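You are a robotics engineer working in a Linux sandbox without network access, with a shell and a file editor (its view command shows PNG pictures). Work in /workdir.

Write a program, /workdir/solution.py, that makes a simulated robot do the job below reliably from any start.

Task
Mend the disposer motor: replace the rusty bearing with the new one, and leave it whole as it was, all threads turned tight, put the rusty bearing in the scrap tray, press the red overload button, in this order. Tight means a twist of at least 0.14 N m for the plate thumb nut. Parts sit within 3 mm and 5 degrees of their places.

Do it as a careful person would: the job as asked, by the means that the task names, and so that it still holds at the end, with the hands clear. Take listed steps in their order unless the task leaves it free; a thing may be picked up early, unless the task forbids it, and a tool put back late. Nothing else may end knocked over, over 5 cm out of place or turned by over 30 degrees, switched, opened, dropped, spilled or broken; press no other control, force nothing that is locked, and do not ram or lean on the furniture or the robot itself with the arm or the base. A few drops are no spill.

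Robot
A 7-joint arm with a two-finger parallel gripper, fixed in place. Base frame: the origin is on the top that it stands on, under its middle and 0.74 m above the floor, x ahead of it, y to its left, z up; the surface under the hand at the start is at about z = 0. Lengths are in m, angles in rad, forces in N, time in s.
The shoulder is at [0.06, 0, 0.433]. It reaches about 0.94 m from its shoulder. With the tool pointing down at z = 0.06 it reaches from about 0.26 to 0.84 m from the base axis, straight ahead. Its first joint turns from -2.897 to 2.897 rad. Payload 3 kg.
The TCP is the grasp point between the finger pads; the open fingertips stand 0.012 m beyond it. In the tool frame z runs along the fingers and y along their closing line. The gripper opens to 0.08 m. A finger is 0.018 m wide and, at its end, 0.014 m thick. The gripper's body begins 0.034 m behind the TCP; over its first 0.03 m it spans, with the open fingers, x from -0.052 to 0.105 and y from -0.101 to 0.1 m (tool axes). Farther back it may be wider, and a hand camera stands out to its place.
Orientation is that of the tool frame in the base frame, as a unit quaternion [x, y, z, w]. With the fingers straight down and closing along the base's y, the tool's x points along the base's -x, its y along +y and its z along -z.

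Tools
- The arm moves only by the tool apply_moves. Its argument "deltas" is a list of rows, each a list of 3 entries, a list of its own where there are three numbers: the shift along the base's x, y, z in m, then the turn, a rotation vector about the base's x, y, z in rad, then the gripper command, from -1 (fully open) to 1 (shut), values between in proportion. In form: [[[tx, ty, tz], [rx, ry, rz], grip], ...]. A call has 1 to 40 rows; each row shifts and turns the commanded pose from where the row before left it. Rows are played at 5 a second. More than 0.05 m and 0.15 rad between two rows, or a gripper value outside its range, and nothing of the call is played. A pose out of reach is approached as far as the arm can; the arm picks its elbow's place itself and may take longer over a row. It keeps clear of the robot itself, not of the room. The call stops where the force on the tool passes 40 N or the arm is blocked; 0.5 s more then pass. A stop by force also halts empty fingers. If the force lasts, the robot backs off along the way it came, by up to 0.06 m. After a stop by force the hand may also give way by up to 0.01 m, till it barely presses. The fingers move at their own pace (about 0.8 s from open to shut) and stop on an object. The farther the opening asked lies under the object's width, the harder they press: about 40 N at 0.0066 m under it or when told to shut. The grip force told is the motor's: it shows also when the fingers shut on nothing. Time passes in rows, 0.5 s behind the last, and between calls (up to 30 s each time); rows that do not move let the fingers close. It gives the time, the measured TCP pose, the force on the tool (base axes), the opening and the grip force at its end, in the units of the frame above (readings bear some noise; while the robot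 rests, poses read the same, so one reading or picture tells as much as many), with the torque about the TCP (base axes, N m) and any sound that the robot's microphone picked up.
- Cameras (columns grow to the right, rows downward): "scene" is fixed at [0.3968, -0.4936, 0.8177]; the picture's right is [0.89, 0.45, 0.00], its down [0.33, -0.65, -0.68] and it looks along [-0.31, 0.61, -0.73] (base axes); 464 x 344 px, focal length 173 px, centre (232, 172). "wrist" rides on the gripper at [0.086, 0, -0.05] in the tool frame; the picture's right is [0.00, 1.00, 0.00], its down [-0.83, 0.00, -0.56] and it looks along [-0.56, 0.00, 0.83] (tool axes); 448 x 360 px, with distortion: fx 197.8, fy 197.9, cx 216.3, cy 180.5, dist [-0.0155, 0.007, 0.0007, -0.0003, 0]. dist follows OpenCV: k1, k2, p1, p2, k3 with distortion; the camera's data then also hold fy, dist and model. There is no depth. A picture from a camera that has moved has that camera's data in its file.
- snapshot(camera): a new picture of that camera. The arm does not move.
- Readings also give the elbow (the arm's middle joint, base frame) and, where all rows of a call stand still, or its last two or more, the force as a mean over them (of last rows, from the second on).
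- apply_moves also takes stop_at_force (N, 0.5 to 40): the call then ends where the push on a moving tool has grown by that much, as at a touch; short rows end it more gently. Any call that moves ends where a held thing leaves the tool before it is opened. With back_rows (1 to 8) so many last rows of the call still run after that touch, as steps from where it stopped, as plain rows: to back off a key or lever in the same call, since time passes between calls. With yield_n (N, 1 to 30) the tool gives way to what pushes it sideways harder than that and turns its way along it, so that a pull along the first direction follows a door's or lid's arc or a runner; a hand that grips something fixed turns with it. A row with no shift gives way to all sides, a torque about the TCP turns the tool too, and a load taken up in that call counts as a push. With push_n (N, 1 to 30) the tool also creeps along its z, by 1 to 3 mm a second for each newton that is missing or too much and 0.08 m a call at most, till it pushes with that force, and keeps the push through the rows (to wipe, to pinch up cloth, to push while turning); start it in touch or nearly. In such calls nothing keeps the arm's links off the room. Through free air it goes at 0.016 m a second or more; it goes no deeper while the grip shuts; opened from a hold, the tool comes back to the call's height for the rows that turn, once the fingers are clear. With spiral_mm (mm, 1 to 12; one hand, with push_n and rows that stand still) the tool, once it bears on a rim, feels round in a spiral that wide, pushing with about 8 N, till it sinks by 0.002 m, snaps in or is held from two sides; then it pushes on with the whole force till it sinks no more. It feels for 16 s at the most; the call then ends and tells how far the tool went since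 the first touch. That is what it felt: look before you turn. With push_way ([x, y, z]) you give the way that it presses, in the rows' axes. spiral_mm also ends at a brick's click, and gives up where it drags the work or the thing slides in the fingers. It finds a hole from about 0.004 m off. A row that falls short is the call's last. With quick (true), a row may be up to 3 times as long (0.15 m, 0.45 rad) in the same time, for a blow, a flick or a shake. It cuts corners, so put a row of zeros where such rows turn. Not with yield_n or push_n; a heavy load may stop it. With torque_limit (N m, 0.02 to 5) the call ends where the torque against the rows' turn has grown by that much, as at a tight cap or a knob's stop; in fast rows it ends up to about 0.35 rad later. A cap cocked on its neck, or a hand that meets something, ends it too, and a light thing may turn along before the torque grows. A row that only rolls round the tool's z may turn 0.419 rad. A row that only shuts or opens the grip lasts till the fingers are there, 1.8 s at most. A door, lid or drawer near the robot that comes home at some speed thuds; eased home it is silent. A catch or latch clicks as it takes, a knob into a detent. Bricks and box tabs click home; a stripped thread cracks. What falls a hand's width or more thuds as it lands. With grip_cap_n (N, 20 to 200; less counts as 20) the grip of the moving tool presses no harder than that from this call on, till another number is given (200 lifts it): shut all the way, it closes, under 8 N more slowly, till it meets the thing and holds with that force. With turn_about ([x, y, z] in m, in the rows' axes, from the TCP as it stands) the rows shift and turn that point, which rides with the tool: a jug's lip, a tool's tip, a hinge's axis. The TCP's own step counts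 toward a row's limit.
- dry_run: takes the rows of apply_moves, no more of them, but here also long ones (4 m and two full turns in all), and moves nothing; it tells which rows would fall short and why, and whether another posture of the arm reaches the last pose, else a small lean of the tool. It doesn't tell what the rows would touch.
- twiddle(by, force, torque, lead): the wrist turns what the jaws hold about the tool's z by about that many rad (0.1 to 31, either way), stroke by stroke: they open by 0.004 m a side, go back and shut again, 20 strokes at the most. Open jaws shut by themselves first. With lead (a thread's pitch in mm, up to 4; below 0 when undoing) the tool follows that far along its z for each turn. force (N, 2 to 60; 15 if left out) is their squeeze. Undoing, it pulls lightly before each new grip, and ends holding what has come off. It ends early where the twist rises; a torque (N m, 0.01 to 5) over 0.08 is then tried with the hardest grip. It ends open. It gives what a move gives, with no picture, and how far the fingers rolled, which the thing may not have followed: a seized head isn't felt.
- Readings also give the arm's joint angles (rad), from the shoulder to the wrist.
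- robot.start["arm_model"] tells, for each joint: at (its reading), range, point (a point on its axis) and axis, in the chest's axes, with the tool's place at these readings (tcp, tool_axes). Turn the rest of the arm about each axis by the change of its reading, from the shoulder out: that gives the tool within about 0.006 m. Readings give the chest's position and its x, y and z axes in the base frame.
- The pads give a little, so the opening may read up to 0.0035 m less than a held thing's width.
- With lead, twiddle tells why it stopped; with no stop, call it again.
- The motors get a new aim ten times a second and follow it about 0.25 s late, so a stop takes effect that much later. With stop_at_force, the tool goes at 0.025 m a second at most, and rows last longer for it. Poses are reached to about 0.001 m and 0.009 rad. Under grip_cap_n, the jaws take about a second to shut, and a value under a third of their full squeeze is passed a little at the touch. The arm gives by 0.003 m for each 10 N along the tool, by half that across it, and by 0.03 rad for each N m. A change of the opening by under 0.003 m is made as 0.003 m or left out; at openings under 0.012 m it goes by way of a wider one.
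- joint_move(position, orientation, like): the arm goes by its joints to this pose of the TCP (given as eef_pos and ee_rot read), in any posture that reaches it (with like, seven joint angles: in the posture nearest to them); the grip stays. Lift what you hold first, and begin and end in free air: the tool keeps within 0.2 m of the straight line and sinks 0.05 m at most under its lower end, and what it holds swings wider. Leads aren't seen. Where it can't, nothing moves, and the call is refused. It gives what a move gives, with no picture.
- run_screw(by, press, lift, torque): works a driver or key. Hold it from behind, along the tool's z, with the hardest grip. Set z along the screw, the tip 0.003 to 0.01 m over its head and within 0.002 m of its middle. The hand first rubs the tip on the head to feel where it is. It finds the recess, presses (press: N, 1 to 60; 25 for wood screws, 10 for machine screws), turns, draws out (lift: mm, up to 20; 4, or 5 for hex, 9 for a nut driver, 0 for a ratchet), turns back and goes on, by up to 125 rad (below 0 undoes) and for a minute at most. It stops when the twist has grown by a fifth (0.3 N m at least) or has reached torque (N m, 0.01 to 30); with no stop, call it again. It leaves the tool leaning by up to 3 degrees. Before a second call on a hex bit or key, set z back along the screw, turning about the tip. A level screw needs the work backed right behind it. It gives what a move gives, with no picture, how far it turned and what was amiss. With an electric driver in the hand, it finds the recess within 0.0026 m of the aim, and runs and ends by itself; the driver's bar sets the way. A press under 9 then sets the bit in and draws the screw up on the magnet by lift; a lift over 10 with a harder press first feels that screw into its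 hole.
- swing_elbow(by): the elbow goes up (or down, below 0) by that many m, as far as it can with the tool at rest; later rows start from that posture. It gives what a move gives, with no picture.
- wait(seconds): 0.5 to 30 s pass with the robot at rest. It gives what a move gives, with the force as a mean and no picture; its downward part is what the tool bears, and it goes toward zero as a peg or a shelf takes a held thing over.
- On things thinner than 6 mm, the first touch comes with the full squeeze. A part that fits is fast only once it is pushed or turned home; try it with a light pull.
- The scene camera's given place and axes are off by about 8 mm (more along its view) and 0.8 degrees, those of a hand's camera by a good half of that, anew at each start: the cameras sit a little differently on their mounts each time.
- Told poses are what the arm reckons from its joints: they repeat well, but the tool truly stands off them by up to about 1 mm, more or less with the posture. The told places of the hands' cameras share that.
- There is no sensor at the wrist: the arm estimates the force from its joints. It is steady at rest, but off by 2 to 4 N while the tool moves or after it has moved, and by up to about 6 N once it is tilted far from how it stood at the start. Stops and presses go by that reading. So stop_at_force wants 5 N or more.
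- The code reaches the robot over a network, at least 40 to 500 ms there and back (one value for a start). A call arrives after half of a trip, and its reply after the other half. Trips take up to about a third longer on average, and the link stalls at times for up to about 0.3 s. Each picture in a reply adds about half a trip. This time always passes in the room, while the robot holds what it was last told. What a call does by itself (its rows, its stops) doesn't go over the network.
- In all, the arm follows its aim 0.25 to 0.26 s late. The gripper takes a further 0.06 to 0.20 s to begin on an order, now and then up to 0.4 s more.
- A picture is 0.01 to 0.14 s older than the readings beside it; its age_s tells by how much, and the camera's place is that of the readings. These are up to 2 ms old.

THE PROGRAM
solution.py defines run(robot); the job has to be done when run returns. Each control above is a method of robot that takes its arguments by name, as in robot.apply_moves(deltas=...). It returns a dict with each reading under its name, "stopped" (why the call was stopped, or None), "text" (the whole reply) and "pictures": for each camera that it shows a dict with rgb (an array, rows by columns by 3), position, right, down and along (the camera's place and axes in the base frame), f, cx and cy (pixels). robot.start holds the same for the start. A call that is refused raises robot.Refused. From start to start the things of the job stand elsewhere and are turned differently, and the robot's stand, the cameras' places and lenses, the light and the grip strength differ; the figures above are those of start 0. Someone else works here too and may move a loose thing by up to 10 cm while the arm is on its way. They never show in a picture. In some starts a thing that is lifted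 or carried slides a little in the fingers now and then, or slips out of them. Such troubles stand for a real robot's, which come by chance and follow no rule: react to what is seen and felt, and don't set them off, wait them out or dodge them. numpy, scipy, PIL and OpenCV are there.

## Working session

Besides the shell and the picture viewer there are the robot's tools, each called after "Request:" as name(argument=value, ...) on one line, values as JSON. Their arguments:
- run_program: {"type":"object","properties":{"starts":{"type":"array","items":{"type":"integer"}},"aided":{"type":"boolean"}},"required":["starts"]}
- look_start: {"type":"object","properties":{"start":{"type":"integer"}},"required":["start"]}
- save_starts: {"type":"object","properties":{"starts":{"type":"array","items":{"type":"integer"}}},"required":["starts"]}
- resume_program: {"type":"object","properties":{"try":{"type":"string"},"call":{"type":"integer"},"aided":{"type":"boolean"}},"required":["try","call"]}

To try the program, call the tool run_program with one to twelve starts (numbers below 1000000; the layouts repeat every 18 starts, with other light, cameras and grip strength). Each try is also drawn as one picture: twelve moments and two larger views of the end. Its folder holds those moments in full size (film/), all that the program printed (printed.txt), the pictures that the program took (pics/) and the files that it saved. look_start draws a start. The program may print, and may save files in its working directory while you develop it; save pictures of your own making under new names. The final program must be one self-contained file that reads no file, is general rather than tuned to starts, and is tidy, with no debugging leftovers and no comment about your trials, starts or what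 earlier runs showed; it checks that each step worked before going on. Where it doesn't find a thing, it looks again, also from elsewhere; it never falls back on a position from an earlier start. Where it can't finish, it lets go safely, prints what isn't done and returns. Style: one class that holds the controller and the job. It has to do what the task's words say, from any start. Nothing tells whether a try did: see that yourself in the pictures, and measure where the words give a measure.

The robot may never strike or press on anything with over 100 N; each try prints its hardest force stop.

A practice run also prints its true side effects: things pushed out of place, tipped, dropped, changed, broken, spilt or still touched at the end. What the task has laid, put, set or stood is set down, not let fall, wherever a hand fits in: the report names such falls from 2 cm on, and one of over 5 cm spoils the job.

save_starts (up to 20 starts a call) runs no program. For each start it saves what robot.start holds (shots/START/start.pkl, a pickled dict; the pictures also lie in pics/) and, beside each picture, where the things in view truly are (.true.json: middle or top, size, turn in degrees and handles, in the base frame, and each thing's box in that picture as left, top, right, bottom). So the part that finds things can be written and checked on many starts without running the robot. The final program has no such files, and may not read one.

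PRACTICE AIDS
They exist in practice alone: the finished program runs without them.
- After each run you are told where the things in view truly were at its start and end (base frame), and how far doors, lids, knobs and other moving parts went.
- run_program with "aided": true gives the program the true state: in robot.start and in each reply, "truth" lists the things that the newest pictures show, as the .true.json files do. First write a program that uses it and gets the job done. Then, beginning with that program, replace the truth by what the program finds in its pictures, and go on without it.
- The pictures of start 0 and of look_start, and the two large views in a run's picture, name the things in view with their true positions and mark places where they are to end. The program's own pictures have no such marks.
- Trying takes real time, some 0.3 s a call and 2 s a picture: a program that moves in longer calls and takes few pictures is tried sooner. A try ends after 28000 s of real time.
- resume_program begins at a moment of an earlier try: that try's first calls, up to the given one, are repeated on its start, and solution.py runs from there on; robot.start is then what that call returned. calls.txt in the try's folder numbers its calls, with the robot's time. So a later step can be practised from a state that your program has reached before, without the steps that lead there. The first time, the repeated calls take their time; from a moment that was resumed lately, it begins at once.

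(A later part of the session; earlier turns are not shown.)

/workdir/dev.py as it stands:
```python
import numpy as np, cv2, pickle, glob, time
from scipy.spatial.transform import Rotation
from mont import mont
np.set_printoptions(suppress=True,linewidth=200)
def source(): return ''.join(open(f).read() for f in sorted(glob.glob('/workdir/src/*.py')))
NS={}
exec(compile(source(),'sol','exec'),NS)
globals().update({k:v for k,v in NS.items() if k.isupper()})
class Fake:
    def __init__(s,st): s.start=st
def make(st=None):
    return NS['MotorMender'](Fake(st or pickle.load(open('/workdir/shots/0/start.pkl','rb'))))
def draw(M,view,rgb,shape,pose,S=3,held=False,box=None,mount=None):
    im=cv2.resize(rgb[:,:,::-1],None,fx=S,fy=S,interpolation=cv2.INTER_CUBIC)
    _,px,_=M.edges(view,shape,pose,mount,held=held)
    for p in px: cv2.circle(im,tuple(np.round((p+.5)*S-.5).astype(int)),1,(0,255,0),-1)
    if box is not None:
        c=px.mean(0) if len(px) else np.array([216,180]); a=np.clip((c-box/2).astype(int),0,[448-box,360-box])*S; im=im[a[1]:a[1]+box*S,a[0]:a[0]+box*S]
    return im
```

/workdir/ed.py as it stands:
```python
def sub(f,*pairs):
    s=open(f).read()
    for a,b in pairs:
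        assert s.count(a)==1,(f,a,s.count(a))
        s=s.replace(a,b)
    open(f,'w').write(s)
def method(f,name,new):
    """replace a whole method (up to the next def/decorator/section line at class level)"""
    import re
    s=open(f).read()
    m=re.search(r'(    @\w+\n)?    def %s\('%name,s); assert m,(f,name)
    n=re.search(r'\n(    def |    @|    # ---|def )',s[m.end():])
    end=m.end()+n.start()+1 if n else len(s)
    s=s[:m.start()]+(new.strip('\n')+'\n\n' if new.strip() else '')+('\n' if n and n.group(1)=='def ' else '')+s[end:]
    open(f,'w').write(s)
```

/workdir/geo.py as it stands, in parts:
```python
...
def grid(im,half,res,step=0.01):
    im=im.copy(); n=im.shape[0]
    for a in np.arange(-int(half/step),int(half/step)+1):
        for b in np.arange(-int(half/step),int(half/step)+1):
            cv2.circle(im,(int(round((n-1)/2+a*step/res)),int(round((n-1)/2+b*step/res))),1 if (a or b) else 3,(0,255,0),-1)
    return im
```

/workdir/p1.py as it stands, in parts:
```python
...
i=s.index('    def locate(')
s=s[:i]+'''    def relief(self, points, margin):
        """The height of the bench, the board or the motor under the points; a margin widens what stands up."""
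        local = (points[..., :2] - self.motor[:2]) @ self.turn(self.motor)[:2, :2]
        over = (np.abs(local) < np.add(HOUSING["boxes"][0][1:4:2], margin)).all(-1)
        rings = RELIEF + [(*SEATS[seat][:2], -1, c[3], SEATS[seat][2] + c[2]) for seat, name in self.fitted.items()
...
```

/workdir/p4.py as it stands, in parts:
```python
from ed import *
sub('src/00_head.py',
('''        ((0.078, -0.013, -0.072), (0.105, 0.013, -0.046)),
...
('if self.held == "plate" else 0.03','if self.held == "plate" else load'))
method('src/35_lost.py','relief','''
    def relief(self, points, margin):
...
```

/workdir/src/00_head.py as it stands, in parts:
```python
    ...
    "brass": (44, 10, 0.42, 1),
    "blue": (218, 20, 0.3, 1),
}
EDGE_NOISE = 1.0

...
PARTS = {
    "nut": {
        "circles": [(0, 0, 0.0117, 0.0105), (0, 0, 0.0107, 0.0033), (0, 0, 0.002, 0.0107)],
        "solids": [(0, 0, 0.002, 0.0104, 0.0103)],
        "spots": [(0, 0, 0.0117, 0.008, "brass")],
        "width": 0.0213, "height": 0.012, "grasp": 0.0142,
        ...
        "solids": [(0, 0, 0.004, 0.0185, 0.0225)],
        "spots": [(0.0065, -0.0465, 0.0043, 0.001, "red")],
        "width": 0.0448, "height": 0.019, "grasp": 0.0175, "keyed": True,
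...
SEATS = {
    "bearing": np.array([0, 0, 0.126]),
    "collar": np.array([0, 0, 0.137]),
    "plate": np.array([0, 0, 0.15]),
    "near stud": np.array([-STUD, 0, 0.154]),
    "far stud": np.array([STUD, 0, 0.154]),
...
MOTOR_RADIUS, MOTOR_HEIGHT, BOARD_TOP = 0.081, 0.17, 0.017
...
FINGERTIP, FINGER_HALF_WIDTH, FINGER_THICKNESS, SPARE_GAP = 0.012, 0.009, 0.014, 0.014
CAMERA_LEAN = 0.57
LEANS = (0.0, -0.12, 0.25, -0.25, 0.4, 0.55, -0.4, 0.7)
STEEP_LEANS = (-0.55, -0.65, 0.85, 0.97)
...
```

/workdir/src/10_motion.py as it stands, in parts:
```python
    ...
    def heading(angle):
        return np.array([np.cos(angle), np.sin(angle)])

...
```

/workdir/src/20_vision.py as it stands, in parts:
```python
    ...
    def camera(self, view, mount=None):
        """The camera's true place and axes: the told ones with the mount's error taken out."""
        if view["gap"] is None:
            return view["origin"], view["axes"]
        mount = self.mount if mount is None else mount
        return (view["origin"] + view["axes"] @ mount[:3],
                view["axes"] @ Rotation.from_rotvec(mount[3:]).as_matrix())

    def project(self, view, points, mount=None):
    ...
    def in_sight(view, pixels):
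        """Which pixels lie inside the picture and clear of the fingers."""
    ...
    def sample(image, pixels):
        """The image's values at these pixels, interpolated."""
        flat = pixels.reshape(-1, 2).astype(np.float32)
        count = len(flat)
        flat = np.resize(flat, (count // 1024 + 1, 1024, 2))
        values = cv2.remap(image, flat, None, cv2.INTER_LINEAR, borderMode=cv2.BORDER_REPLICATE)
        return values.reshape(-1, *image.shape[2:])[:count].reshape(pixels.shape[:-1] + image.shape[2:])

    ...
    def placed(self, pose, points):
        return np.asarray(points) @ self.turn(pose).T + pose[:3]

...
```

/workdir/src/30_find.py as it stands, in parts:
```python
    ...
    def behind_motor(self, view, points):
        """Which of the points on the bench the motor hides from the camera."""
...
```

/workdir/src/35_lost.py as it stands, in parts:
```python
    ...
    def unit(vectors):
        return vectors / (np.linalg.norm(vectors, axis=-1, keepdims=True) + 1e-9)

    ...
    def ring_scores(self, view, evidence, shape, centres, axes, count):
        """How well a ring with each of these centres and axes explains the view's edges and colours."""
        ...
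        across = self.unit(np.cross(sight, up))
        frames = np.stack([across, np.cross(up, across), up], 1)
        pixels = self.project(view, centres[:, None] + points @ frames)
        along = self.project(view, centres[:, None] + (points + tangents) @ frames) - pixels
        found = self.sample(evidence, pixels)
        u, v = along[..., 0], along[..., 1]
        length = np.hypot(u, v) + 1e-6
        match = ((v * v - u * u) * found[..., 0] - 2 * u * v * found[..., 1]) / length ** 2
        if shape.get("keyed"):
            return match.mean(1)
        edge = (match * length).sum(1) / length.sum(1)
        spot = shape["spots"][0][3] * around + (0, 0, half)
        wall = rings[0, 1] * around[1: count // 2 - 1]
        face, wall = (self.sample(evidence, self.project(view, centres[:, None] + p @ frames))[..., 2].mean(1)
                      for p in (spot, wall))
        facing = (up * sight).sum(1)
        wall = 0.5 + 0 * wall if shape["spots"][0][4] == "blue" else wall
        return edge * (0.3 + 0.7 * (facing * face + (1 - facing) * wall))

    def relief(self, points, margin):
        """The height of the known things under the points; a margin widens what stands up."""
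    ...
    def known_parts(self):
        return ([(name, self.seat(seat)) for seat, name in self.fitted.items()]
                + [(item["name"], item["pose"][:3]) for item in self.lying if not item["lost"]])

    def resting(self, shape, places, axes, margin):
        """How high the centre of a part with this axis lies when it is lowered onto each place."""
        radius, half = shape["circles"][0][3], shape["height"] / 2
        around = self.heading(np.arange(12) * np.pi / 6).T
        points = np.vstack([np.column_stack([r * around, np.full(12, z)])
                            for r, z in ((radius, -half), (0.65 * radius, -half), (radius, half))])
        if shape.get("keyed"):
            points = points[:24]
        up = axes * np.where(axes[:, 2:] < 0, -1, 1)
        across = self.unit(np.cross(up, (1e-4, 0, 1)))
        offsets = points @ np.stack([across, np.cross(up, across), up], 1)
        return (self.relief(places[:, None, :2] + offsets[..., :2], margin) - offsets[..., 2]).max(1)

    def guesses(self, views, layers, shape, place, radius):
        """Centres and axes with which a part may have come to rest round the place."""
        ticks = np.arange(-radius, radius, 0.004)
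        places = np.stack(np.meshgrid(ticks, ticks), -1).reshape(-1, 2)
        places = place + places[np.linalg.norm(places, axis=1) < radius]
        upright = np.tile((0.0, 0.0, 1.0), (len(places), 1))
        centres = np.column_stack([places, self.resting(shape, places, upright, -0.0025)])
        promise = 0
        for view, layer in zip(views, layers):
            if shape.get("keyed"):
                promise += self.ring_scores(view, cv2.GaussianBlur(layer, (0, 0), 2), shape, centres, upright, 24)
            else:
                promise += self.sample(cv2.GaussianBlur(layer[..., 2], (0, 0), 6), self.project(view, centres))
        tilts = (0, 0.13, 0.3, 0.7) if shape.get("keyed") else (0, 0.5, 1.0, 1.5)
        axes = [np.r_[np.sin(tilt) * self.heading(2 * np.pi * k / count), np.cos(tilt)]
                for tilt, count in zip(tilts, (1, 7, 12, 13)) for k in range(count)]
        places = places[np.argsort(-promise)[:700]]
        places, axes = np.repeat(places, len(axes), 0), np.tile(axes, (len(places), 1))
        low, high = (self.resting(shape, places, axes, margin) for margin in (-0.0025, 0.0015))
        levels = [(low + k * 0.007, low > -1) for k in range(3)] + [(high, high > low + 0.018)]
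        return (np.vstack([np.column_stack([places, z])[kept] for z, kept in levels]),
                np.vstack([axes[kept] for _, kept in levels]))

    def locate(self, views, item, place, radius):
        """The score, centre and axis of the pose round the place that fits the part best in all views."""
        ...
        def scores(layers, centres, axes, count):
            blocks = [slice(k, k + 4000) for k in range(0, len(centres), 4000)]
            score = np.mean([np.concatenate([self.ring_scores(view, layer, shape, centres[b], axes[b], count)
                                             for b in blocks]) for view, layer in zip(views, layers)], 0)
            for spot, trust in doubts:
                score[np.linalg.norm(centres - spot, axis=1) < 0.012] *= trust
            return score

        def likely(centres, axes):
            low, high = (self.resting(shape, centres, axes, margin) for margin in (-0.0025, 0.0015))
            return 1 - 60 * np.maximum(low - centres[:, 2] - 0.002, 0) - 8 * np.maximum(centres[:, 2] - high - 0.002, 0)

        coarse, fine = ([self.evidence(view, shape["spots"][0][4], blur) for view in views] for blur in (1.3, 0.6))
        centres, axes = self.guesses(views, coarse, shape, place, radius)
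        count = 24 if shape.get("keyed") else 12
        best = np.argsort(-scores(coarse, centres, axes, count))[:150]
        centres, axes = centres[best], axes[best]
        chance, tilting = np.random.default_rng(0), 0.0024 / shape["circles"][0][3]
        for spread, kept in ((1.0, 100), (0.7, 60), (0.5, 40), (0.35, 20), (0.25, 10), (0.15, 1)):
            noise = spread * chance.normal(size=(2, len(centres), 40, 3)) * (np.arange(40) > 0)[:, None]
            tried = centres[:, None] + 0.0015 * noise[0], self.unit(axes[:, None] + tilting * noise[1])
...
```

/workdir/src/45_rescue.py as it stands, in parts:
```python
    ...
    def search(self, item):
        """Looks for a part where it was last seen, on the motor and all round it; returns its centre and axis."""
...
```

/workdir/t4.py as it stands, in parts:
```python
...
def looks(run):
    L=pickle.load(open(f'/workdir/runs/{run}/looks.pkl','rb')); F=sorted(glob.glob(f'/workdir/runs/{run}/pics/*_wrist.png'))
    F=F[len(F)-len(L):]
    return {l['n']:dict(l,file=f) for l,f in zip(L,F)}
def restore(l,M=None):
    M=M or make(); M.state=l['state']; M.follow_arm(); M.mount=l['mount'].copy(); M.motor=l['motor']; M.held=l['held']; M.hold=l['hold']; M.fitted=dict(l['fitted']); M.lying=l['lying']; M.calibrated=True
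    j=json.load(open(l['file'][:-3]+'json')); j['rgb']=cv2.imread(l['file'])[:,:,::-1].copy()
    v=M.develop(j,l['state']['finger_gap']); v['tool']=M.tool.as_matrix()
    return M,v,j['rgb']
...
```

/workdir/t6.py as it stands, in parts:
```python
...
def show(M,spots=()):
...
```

```bash
cd /workdir; cat > show.py <<'E'
from t4 import *
# show.py out-size run:n:name[:half] ...   crops round the true place of a thing
ims=[]
for a in sys.argv[1:]:
    run,n,name,*h=a.split(':'); L=looks(run); l=L[int(n)]; M,v,rgb=restore(l); half=int(h[0]) if h else 60
    T=[t for m in sorted(L,key=lambda m:abs(m-int(n))) for t in L[m]['truth'] or [] if name in t['name']]
    if name=='nut': T=sorted([t for t in l['truth'] if name in t['name']],key=lambda t:np.linalg.norm(t['centre'][:2]-M.motor[:2]))
    c=np.clip(M.project(v,np.array(T[0]['centre'])),0,(447,359)).astype(int)
    im=cv2.copyMakeBorder(rgb,half,half,half,half,cv2.BORDER_CONSTANT)[c[1]:c[1]+2*half,c[0]:c[0]+2*half]
    ims.append(cv2.resize(im,(300,300),interpolation=cv2.INTER_CUBIC)); print(a,T[0]['centre'],T[0].get('tilt'))
while len(ims)>4 and len(ims)%4: ims.append(ims[0]*0)
cv2.imwrite('/tmp/a.png',np.vstack([np.hstack(ims[k:k+4]) for k in range(0,len(ims),4)])[:,:,::-1])
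E
for s in 3 4 6 12; do echo == $s; grep -v swing runs/023_start$s/log.txt | grep -n -m1 -B2 "out of reach" | grep -v snap | cut -c1-330; done; grep -n "snap" runs/023_start10/log.txt | awk '{print $2}' | tr '\n' ' ' | cut -c1-400; python3 show.py 023_start6:378:new:120 023_start6:380:new:120 023_start6:384:new 023_start6:386:new
```

```text
== 3
380- #308 apply t=611 n=3  p=[0.2182 0.1468 0.1000] f=[-0.9,-0.9,-2.0] tz=-0.11 gap=0.0199 j=[-1.1,-0.5,2.4,2.9,2.0,0.4,-1.3]
381- !! rescue RuntimeError('the plate could not be lifted')
382:#309 apply t=613 n=9  p=[0.2175 0.1458 0.1474] f=[0.2,-0.8,-0.9] tz=0.04 gap=0.0199 j=[-1.7,-0.1,2.8,3.0,1.6,0.0,-1.0] out of reach, approached as far as the arm can: row 4 (row 4: joint 3, 4 at its end (1 is at the shoulder); short by 0.011 m and 0.0 rad)
== 4
506- #409 apply t=828 n=3  p=[-0.0605 0.2621 0.0984] f=[-1.7,-0.9,2.8] tz=-0.10 gap=0.02 j=[0.8,0.6,0.7,2.8,-1.7,0.4,2.0]
507- !! rescue RuntimeError('the plate could not be lifted')
508:#410 apply t=831 n=10  p=[-0.0534 0.2646 0.1622] f=[-0.9,-0.7,2.1] tz=-0.04 gap=0.02 j=[1.1,0.1,0.7,3.0,-0.4,0.1,1.0] out of reach, approached as far as the arm can: row 5 (row 5: the arm would meet the robot's body; short by 0.027 m and 0.0 rad)
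== 6
629- #492 apply t=941 n=3  p=[-0.0071 0.2749 0.1004] f=[-0.8,0.5,0.2] tz=0.08 gap=0.0201 j=[2.0,0.4,-0.4,2.9,-0.8,-0.2,0.4]
630- !! rescue RuntimeError('the new bearing could not be lifted')
631:#493 apply t=944 n=8  p=[-0.0078 0.2792 0.1614] f=[-1.4,1.5,0.2] tz=0.05 gap=0.0201 j=[1.0,0.1,0.7,3.0,-0.4,0.1,0.1] out of reach, approached as far as the arm can: row 5 (row 5: joint 4 at its end (1 is at the shoulder); short by 0.021 m and 0.0 rad)
== 12
873- #749 apply t=1321 n=3  p=[0.2279 0.1014 0.1039] f=[0.1,-3.3,0.0] tz=-0.02 gap=0.0199 j=[-1.1,-0.7,2.2,2.9,1.2,0.8,-0.9]
874- !! rescue RuntimeError('the plate could not be lifted')
875:#750 apply t=1323 n=10  p=[0.2278 0.1008 0.1746] f=[-1.0,-1.1,-0.3] tz=0.03 gap=0.0199 j=[-0.6,-0.6,1.5,3.0,0.9,0.9,-0.7] out of reach, approached as far as the arm can: row 5 (row 5: the arm would meet the robot's body; short by 0.017 m and 0.0 rad)
#3 #5 #7 #9 #11 #13 #15 #17 #20 #92 #94 #96 #119 #121 #123 #126 #203 #205 #207 #224 #226 #228 #245 #247 #249 #264 #266 #268 #270 #272 #274 #276 #278 #280 #297 #299 #301 #303 #305 #307 #309 #311 #313 #315 #317 #319 #321 #323 #325 #340 #342 #344 #346 #348 #350 #352 #354 #356 #358 #360 #362 #364 #366 #368 #372 #374 #376 #378 #380 #382 #384 #386 #388 
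023_start6:378:new:120 [0.044, 0.246, 0.01] 0
023_start6:380:new:120 [0.044, 0.246, 0.01] 0
023_start6:384:new [0.044, 0.246, 0.01] 0
023_start6:386:new [0.044, 0.246, 0.01] 0
```

View /tmp/a.png

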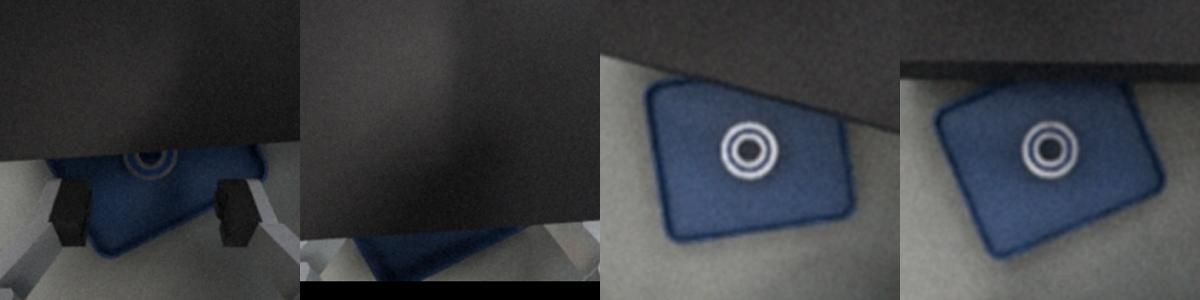

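```bash
cd /workdir; grep -m8 "sightings" runs/023_start1/log.txt | tail -1 | cut -c1-100; grep "sightings" runs/023_start1/log.txt | sed -n 8,10p | cut -c1-200; echo; grep -n -B2 -E "passed 40|over 40|force on the tool (passed|was|rose)|blocked" runs/023_start7/log.txt runs/023_start15/log.txt | grep -v snap | cut -c6-260 | head -14; echo; n=$(grep -n "R drop collar 0.0$" runs/023_start7/log.txt | cut -d: -f1); sed -n "$n,+28p" runs/023_start7/log.txt | grep -v -E "snap|dry" | tail -13 | sed -e 's/apply //' | cut -c1-190; python3 show.py 023_start10:203:nut:40 023_start10:205:nut:40 023_start10:207:nut:40 023_start10:226:nut:40 023_start1:5:new 023_start1:7:new 023_start15:$(grep snap runs/023_start15/log.txt | tail -2 | head -1 | awk '{print $1}' | tr -d '#'):plate:110 023_start3:$(grep snap runs/023_start3/log.txt | tail -14 | head -1 | awk '{print $1}' | tr -d '#'):'end plate':110
```

```text
 sightings view3 ((0.4549,[0.2520 0.0892 0.0010 0.0000 0.0000 0.0000]))
 sightings view3 ((0.4549,[0.2520 0.0892 0.0010 0.0000 0.0000 0.0000]))
 sightings view5 ()
 sightings view7 ((0.4237,[0.2560 0.0894 0.0001 0.0000 0.0000 0.0000]))

023_start7/log.txt-393- #315 apply t=686 n=9  p=[0.5155 0.2490 0.2153] f=[3.2,-1.9,1.4] tz=-0.37 gap=0.035 j=[0.4,0.7,0.4,1.8,-0.8,1.6,-0.4]
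023_start7/log.txt-394- #316 dry every row is in reach
023_start7/log.txt:395: #317 apply t=688 n=6  p=[0.5181 0.2560 0.2051] f=[3.9,-1.7,3.2] tz=-0.77 gap=0.035 j=[0.4,0.7,0.4,1.8,-0.8,1.5,-0.3] the wrist leant on something, up to 7 N stopped in row 3: the force on the tool passed its limit at 50 N (the read

023_start7/log.txt-412- #328 apply t=709 n=11  p=[0.5227 0.2496 0.2141] f=[2.9,-2.6,-1.9] tz=-0.27 gap=0.0353 j=[0.4,0.7,0.4,1.8,-0.9,1.6,-0.4]
023_start7/log.txt-413- #329 dry every row is in reach
023_start7/log.txt:414: #330 apply t=711 n=6  p=[0.5236 0.2488 0.1089] f=[3.9,-1.1,-2.0] tz=-0.55 gap=0.0353 j=[0.4,0.9,0.3,1.7,-0.9,1.5,-0.3] the wrist leant on something, up to 29 N stopped in row 6: the force on the tool passed its limit at 40 N (the r

023_start7/log.txt-417- #333 apply t=716 n=4  p=[0.5367 0.2464 0.2148] f=[2.8,-0.9,-1.6] tz=-0.41 gap=0.0353 j=[0.4,0.8,0.3,1.6,-0.7,1.7,-0.3]
023_start7/log.txt-418- #334 dry every row is in reach
023_start7/log.txt:419: #335 apply t=718 n=6  p=[0.5374 0.2481 0.1713] f=[2.4,-0.8,-1.6] tz=-0.30 gap=0.0353 j=[0.4,0.9,0.3,1.6,-0.7,1.7,-0.3] the wrist leant on something, up to 24 N stopped in row 4: the force on the tool passed its limit at 40 N (the r

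023_start15/log.txt-637- #512 apply t=1034 n=2  p=[0.2981 0.1227 0.0610] f=[1.2,0.0,1.4] tz=0.20 gap=0.0588 j=[-1.6,-0.7,2.5,2.7,2.0,0.4,-0.2]
023_start15/log.txt-638- #513 apply t=1038 n=17 {'stop_at_force': 8} p=[0.2982 0.1226 0.0166] f=[-0.3,-0.3,3.5] tz=0.14 gap=0.0585 j=[-1.6,-0.9,2.6,2.6,2.1,0.5,-0.3]

< search ([0.5049 0.1146 0.1461],[-0.0237 -0.0426 0.9988])
> rescue {name:collar,pose:[0.5049 0.1146 0.1401 0.0000 0.0000 0.0000],lost:True,misses:()} [0.5049 0.1146 0.1461] [-0.0237 -0.0426 0.9988]
 #502 t=1073 n=3  p=[0.5366 0.0723 0.2152] f=[1.7,1.4,-2.2] tz=-0.09 gap=0.0399 j=[-0.1,0.5,0.2,2.0,-0.1,1.3,0.1]
 #504 t=1076 n=9  p=[0.5055 0.1136 0.2155] f=[1.7,-0.2,-0.5] tz=-0.24 gap=0.0399 j=[-0.2,0.2,0.4,2.5,-0.2,0.4,-0.7]
 #506 t=1078 n=3  p=[0.5050 0.1143 0.2050] f=[2.0,-1.1,1.2] tz=-0.17 gap=0.0399 j=[-0.2,0.2,0.4,2.5,-0.2,0.4,-0.7]
 < go_down [0.5049 0.1146 0.2050 1.1000 0.0000]
 #507 t=1079 n=3  p=[0.5051 0.1142 0.2051] f=[2.1,-1.1,1.2] tz=-0.16 gap=0.0399 j=[-0.2,0.2,0.4,2.5,-0.2,0.4,-0.7]
 #508 t=1081 n=2  p=[0.5051 0.1142 0.2051] f=[2.1,-0.9,1.1] tz=-0.17 gap=0.0399 j=[-0.2,0.2,0.4,2.5,-0.2,0.4,-0.7]
 #509 t=1082 n=2  p=[0.5048 0.1148 0.2050] f=[1.7,-0.9,0.2] tz=-0.17 gap=0.0399 j=[-0.2,0.2,0.4,2.5,-0.2,0.4,-0.7]
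 #510 t=1086 n=18 {'stop_at_force': 8} p=[0.5045 0.1145 0.1545] f=[1.6,-0.5,-0.5] tz=-0.15 gap=0.0399 j=[-0.1,0.4,0.3,2.5,-0.3,0.3,-0.6]
 #511 t=1088 n=4  p=[0.5046 0.1143 0.1546] f=[2.1,-0.5,-0.6] tz=-0.09 gap=0.0247 j=[-0.1,0.4,0.3,2.5,-0.3,0.3,-0.6]
 #512 t=1091 n=14 {'stop_at_force': 15} p=[0.5050 0.1147 0.1695] f=[0.5,-1.5,-0.2] tz=-0.32 gap=0.0148 j=[-0.2,0.3,0.3,2.5,-0.3,0.4,-0.6] stopped in row 6: the held thing left the tool; the 
 #513 t=1092 n=3  p=[0.5050 0.1147 0.1695] f=[0.9,-1.5,-0.6] tz=-0.37 gap=0.0399 j=[-0.1,0.3,0.3,2.5,-0.3,0.3,-0.6]
023_start10:203:nut:40 [0.478, -0.05, 0.006] 0
023_start10:205:nut:40 [0.501, 0.1, 0.01] 90
023_start10:207:nut:40 [0.501, 0.1, 0.01] 90
023_start10:226:nut:40 [0.501, 0.1, 0.01] 90
023_start1:5:new [0.256, 0.088, 0.01] 0
023_start1:7:new [0.256, 0.088, 0.01] 0
023_start15:687:plate:110 [0.506, 0.022, 0.081] 80
023_start3:267:end plate:110 [0.514, 0.119, 0.08] 76
```

View /tmp/a.png

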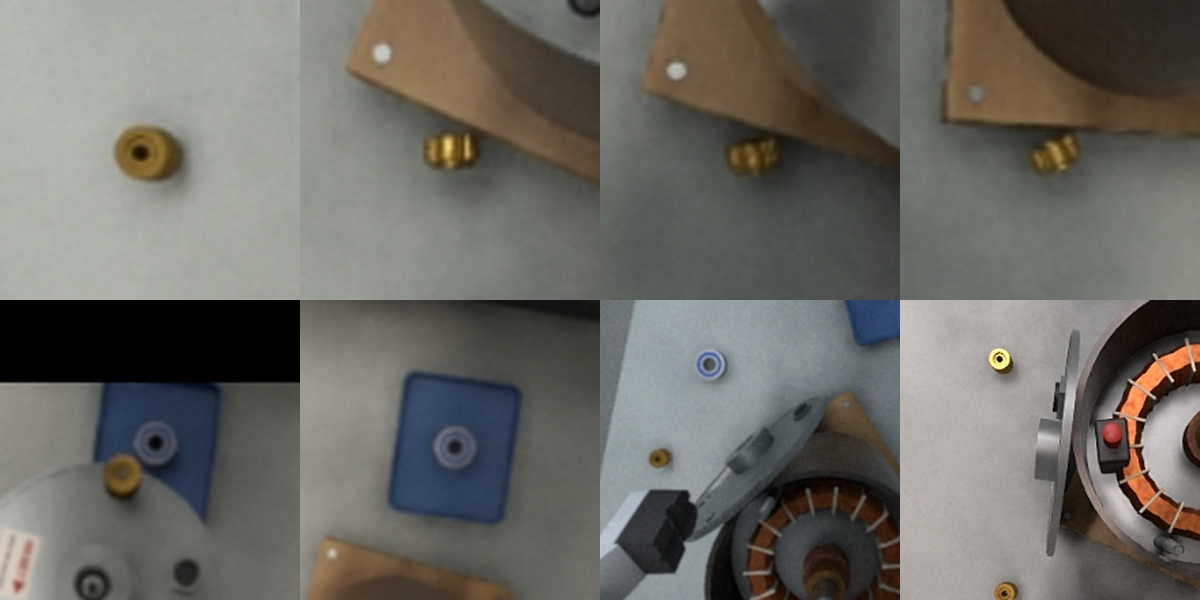

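```bash
cd /workdir; cat > t13.py <<'E'
from t4 import *
from collections import defaultdict
for run in sorted(glob.glob('runs/023_*'))+['runs/018_start'+s for s in '0 2 5 11 13 14 16'.split()]:
    run=run[5:]; L=looks(run); o=defaultdict(list); ns=[n for n in L if L[n]['mount'].any() and not L[n]['held']]
    for n in ns[::max(1,len(ns)//25)]:
        l=L[n]; M,v,_=restore(l); a=np.linspace(0,6.28,24)
        for t in l['truth'] or []:
            for k,r,z in (('nut',.008,.0057),('collar',.0105,.006),('end plate',.047,-.0055)):
                if k in t['name'] and not t.get('tilt'):
                    c=np.array(t['centre']); P=M.project(v,c+np.c_[r*np.cos(a),r*np.sin(a),z+0*a])
                    if M.in_sight(v,P).all() and np.linalg.norm(M.camera(v)[0]-c)<.4 and not M.behind_motor(v,c) and (k!='collar' or c[2]<.1): o[k].append(np.median(M.sample(v['hsv'],P),0))
        for x,y in ((.07,.078),(-.07,.078),(.07,-.078),(-.07,-.078)):
            c=M.placed(M.motor,np.array([x,y,.017])); P=M.project(v,c[None])
            if M.in_sight(v,P).all() and not M.behind_motor(v,c): o['wood'].append(M.sample(v['hsv'],P)[0])
    print(run[:3],run[9:],' | '.join('%s h%d-%d s%.2f-%.2f'%(k[-5:],*np.percentile(np.array(x)[:,0],(15,85)),*np.percentile(np.array(x)[:,1],(15,85))) for k,x in sorted(o.items())))
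E
python3 t13.py
```

```text
023 1 ollar h31-31 s0.49-0.57 | plate h167-218 s0.01-0.03 | nut h36-41 s0.48-0.61 | wood h28-30 s0.41-0.52
023 10 plate h179-217 s0.02-0.02 | nut h37-38 s0.56-0.66 | wood h28-30 s0.41-0.49
023 12 plate h156-215 s0.03-0.03 | nut h37-40 s0.53-0.60 | wood h28-30 s0.42-0.51
023 15 plate h234-234 s0.02-0.02 | nut h36-38 s0.42-0.74 | wood h28-192 s0.07-0.51
023 3 plate h150-215 s0.02-0.03 | nut h37-40 s0.53-0.68 | wood h28-171 s0.06-0.50
023 4 ollar h30-31 s0.49-0.51 | plate h142-217 s0.02-0.03 | nut h37-39 s0.51-0.59 | wood h28-177 s0.06-0.51
023 6 ollar h30-31 s0.49-0.52 | plate h183-212 s0.02-0.03 | nut h37-39 s0.50-0.62 | wood h27-30 s0.39-0.51
023 7 ollar h181-214 s0.01-0.02 | plate h29-218 s0.01-0.16 | nut h41-211 s0.02-0.52 | wood h28-30 s0.42-0.49
018 0 ollar h30-31 s0.52-0.67 | plate h146-208 s0.02-0.03 | nut h37-38 s0.60-0.75 | wood h28-30 s0.37-0.51
018 2 ollar h31-31 s0.71-0.72 | plate h48-212 s0.02-0.04 | nut h37-38 s0.58-0.79 | wood h27-30 s0.42-0.52
018 5 ollar h31-31 s0.69-0.70 | plate h90-211 s0.02-0.03 | nut h37-38 s0.60-0.77 | wood h26-30 s0.39-0.52
018 11 ollar h31-32 s0.50-0.73 | plate h96-197 s0.02-0.04 | nut h37-38 s0.63-0.77 | wood h27-31 s0.40-0.51
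018 13 ollar h31-32 s0.65-0.66 | plate h111-217 s0.02-0.04 | nut h36-38 s0.56-0.74 | wood h26-30 s0.39-0.50
018 14 ollar h31-31 s0.68-0.68 | plate h163-212 s0.02-0.03 | nut h37-39 s0.48-0.75 | wood h27-31 s0.39-0.50
018 16 plate h153-217 s0.02-0.06 | nut h37-38 s0.57-0.74 | wood h27-29 s0.40-0.48
```

```bash
cd /workdir; cat > p5.py <<'E'
from ed import *
sub('src/00_head.py',
('''    "blue": (218, 20, 0.3, 1),
''','''    "blue": (218, 20, 0.3, 1),
    "steel": (0, 180, 0, 0.1),
'''),
('"spots": [(0.0065, -0.0465, 0.0043, 0.001, "red")],','"spots": [(0.0065, -0.0465, 0.0043, 0.001, "red"), (0, 0, 0.004, 0.045, "steel")],'),
('CAMERA_LEAN = 0.57\n','CAMERA, CAMERA_LEAN = (0.086, 0, -0.05), 0.57\n'))
f='src/35_lost.py'
sub(f,('''        if shape.get("keyed"):
            return match.mean(1)
        edge = (match * length).sum(1) / length.sum(1)
        spot = shape["spots"][0][3] * around + (0, 0, half)
''','''        edge = match.mean(1) if shape.get("keyed") else (match * length).sum(1) / length.sum(1)
        *_, z, radius, colour = shape["spots"][-1]
        spot = radius * around + (0, 0, z - half)
'''),
('''        facing = (up * sight).sum(1)
        wall = 0.5 + 0 * wall if shape["spots"][0][4] == "blue" else wall
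        return edge * (0.3 + 0.7 * (facing * face + (1 - facing) * wall))
''','''        facing = (up * sight).sum(1)
        wall = {"blue": 0.5, "steel": face}.get(colour, wall)
        return edge * (0.3 + 0.7 * (facing * face + (1 - facing) * wall))
'''),
('''        if shape.get("keyed"):
            points = points[:24]
''',''),
('''        points = np.vstack([np.column_stack([r * around, np.full(12, z)])
                            for r, z in ((radius, -half), (0.65 * radius, -half), (radius, half))])
''','''        top = shape["circles"][0][2] - half
        points = np.vstack([np.column_stack([r * around, np.full(12, z)])
                            for r, z in ((radius, -half), (0.65 * radius, -half), (radius, top))])
'''),
('''        return (self.relief(places[:, None, :2] + offsets[..., :2], margin) - offsets[..., 2]).max(1)
''','''        under = self.relief(places[:, None, :2] + offsets[..., :2], margin)
        if shape.get("keyed"):
            under[under > 0.1] = np.maximum(under[under > 0.1], SEATS["plate"][2])
        return (under - offsets[..., 2]).max(1)

    def propped(self):
        """Centres and axes of the plate as it stands on its edge and leans on the motor."""
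        azimuth, tilt, floor = (grid.ravel() for grid in np.meshgrid(
            np.arange(0, 2 * np.pi, 0.035), np.arange(0.6, 1.56, 0.04), (0, BOARD_TOP)))
        out = np.minimum((SEATS["plate"][2] - floor) / np.tan(tilt), 2 * MOTOR_RADIUS * np.cos(tilt))
        out += MOTOR_RADIUS * (1 - np.cos(tilt))
        axes = np.column_stack([(np.sin(tilt) * self.heading(azimuth)).T, np.cos(tilt)])
        middles = np.column_stack([self.motor[:2] + (out * self.heading(azimuth)).T,
                                   floor + MOTOR_RADIUS * np.sin(tilt)])
        return middles + PARTS["plate"]["height"] / 2 * axes, axes
'''),
('''        return (np.vstack([np.column_stack([places, z])[kept] for z, kept in levels]),
                np.vstack([axes[kept] for _, kept in levels]))
''','''        poses = [(np.column_stack([places, z])[kept], axes[kept]) for z, kept in levels]
        return [np.vstack(values) for values in zip(*poses, *[self.propped()] * shape.get("keyed", 0))]
'''),
('''            score = np.mean([np.concatenate([self.ring_scores(view, layer, shape, centres[b], axes[b], count)
                                             for b in blocks]) for view, layer in zip(views, layers)], 0)
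''','''            seen = np.array([self.in_sight(view, self.project(view, centres)) & ~self.behind_motor(view, centres)
                             for view in views])
            score = [np.concatenate([self.ring_scores(view, layer, shape, centres[b], axes[b], count) for b in blocks])
                     for view, layer in zip(views, layers)]
            score = (seen * score).sum(0) / np.maximum(seen.sum(0), 2.1)
'''),
('shape["spots"][0][4], blur','shape["spots"][-1][4], blur'))
E
python3 p5.py; ./build.sh final; cat > t14.py <<'E'
from t4 import *
import re,os
os.environ['OMP_NUM_THREADS']='1'
from multiprocessing import Pool
KEY={'nut':'nut','collar':'collar','rusty bearing':'rusty','new bearing':'new','plate':'end plate'}
def cases(run,per):
    out=[];snaps=[];k=0;ns=0
    for l in open(f'runs/{run}/log.txt'):
        m=re.search(r'> search \{name:([a-z ]+),',l)
        if 'R drop' in l or 'R step' in l: ns=0
        if m: name=m.group(1);k=0;ns+=1
        m=re.search(r'#(\d+) snap',l)
        if m: snaps.append(int(m.group(1)))
        if '< locate' in l:
            k+=1
            if k<=per and ns<=1: out.append((run,name,snaps[-3:]))
    return out
def one(c):
    run,name,ns=c; L=looks(run); V=[restore(L[n]) for n in ns]; M=V[0][0]; views=[v[1] for v in V]
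    if not M.lying or 'lost' not in M.lying[0]: return ''
    item=next((i for i in M.lying if i['lost']),None) or M.lying[0]; item['lost']=True
    place=np.mean([M.camera(v)[0][:2] for v in views],0)
    sc,c1,a1=M.locate(views,item,place,.17)
    T=[t for n in ns for t in L[n]['truth'] if KEY[name] in t['name'] and not any(np.linalg.norm((p-t['centre'])[:2])<.005 for nm,p in M.known_parts() if nm==name)]
    if not T: return f'{name[:6]:6} F {sc:.2f} absent z{c1[2]:.3f} {run[9:]}:{ns[0]}'
    t=min(T,key=lambda t:np.linalg.norm(c1-t['centre'])); e=(c1-t['centre'])*1000; tt=t.get('tilt') or 0; tt=min(tt,180-tt)
    ok=np.linalg.norm(e[:2])<5 and abs(e[2])<6 and abs(tt-np.degrees(np.arccos(a1[2])))<25
    return f'{name[:6]:6} {"T" if ok else "F"} {sc:.2f} e{e.round().astype(int).tolist()} tilt {np.degrees(np.arccos(a1[2])):.0f}/{tt:.0f} z{c1[2]:.3f} r{np.linalg.norm(t["centre"][:2]-M.motor[:2]):.2f} {run[9:]}:{ns[0]}'
if __name__=='__main__':
    C=[c for r in sorted(glob.glob(f'runs/{sys.argv[1]}_*')) for c in cases(r[5:],3) if len(sys.argv)<3 or c[1][:2] in sys.argv[2]]
    R=sorted(Pool(2).map(one,C,1))
    for n in sorted({r[:6] for r in R}): print(n,'true:',' '.join(r[9:13] for r in R if r.startswith(n+' T')))
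    print('\n'.join(r for r in R if ' F ' in r or 'tilt' in r and int(re.search(r'/(\d+)',r).group(1))>30))
E
time OMP_NUM_THREADS=1 python3 t14.py 023
```

```text
1524 solution.py
collar true: 0.54 0.56 0.88
new be true: 0.70
nut    true: 0.71 0.74 0.82 0.82 0.83 0.83 0.84 0.84 0.85 0.85 0.86 0.87
plate  true: 0.36 0.39 0.44 0.45 0.45 0.47 0.55
rusty  true: 0.51 0.52
collar F 0.39 e[64, 84, -115] tilt 75/0 z0.028 r0.00 7:497
collar F 0.41 e[-257, 195, 22] tilt 84/0 z0.028 r0.25 7:741
collar F 0.46 e[-121, 144, -132] tilt 69/26 z0.029 r0.07 7:786
new be F 0.42 e[9, 67, 7] tilt 85/0 z0.017 r0.26 6:384
new be F 0.44 e[-1, 8, 15] tilt 9/0 z0.025 r0.26 6:396
new be F 0.44 e[-55, -31, 7] tilt 71/0 z0.017 r0.20 1:20
new be F 0.45 e[3, -3, 19] tilt 14/0 z0.029 r0.20 1:26
new be F 0.45 e[5, 0, 11] tilt 15/0 z0.021 r0.26 6:390
new be F 0.51 e[-7, 0, -1] tilt 3/0 z0.131 r0.00 7:664
new be T 0.70 e[-1, 0, 1] tilt 35/36 z0.128 r0.03 1:434
nut    F 0.13 e[-203, 15, 168] tilt 73/0 z0.174 r0.14 7:224
nut    F 0.15 e[-214, 133, 17] tilt 69/0 z0.023 r0.14 7:230
nut    F 0.44 e[0, -1, 6] tilt 86/90 z0.016 r0.11 10:203
nut    F 0.46 e[-88, -169, 5] tilt 20/0 z0.011 r0.14 7:218
nut    F 0.74 e[0, 2, 7] tilt 21/0 z0.013 r0.16 4:211
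nut    F 0.78 e[-152, -114, -19] tilt 6/0 z0.005 r0.11 7:99
plate  F 0.17 absent z0.147 15:270
plate  F 0.17 e[-227, 106, 103] tilt 50/2 z0.113 r0.19 12:274
plate  F 0.18 e[-149, 47, 28] tilt 47/76 z0.108 r0.11 3:271
plate  F 0.19 e[-217, -72, 31] tilt 47/66 z0.109 r0.12 4:287
plate  F 0.22 e[-137, 66, 71] tilt 88/2 z0.081 r0.20 7:870
plate  F 0.28 e[-148, -35, 4] tilt 5/2 z0.014 r0.19 12:268
plate  F 0.29 e[46, 18, -1] tilt 1/2 z0.009 r0.20 7:876
plate  F 0.30 e[-96, 6, -64] tilt 89/0 z0.096 r0.00 7:448
plate  F 0.31 e[-79, -101, -72] tilt 0/76 z0.008 r0.11 3:265
plate  F 0.32 e[1, 2, 12] tilt 4/2 z0.022 r0.19 12:280
plate  F 0.37 e[-111, 163, 150] tilt 0/2 z0.160 r0.20 7:882
plate  F 0.38 absent z0.082 15:264
plate  F 0.38 e[-54, -96, -88] tilt 88/12 z0.086 r0.02 6:243
plate  F 0.40 absent z0.083 15:258
plate  T 0.44 e[0, 0, 0] tilt 76/76 z0.080 r0.11 3:277
plate  T 0.45 e[0, -1, 1] tilt 67/66 z0.079 r0.12 4:281
plate  T 0.47 e[-1, 0, 1] tilt 66/66 z0.079 r0.12 4:293
rusty  F 0.49 e[-84, 70, -120] tilt 89/0 z0.016 r0.05 7:612
real	3m32.282s
user	6m23.414s
sys	0m28.105s
```

```bash
cd /workdir; python3 - <<'E'
from ed import *
sub('src/00_head.py',('"steel": (0, 180, 0, 0.1)','"steel": (0, 180, 0, 0.2)'))
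sub('src/35_lost.py',('- 8 * np.maximum(centres','- 25 * np.maximum(centres'))
E
./build.sh final; cat > t15.py <<'E'
from t4 import *
ims=[]
for a in sys.argv[1:]:
    run,n=a.split(':'); run='023_start'+run if '_' not in run else run; L=looks(run); ns=[k for k in sorted(L) if k>=int(n)][:3]
    V=[restore(L[n]) for n in ns]; M=V[0][0]; views=[v[1] for v in V]
    item=next((i for i in M.lying if i['lost']),None); sh=PARTS[item['name']]
    sc,c,ax=M.locate(views,item,np.mean([M.camera(v)[0][:2] for v in views],0),.17); print(a,round(sc,2),c.round(3),ax.round(2),[(t['name'][-5:],t['centre'],t.get('tilt')) for t in L[ns[1]]['truth'] if item['name'][-3:] in t['name'][-5:]])
    row=[]
    for _,v,rgb in V:
        im=rgb.copy(); u=M.unit(np.cross(ax,(1e-4,0,1))); w=np.cross(ax,u)
        for x,y,z,r in sh['circles']:
            if x==y==0:
                for t in np.linspace(0,6.28,13): cv2.circle(im,tuple(M.project(v,c+ax*(z-sh['height']/2)+r*(np.cos(t)*u+np.sin(t)*w)).round().astype(int)),1,(0,255,0),-1)
        row.append(cv2.resize(im,None,fx=.85,fy=.85,interpolation=cv2.INTER_AREA))
    ims.append(np.hstack(row))
cv2.imwrite('/tmp/a.png',np.vstack(ims)[:,:,::-1])
E
python3 t15.py 7:99 6:243 12:280
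```

```text
1524 solution.py
7:99 0.78 [ 0.423 -0.085  0.005] [0.11 0.01 0.99] [('b nut', [0.575, 0.029, 0.024], 0), ('b nut', [0.574, 0.109, 0.16], 0)]
6:243 0.33 [0.138 0.382 0.099] [-0.51 -0.86  0.  ] [('plate', [0.199, 0.474, 0.174], 12)]
12:280 0.32 [ 0.586 -0.017  0.022] [0.06 0.03 1.  ] [('plate', [0.585, -0.018, 0.01], 178)]
```

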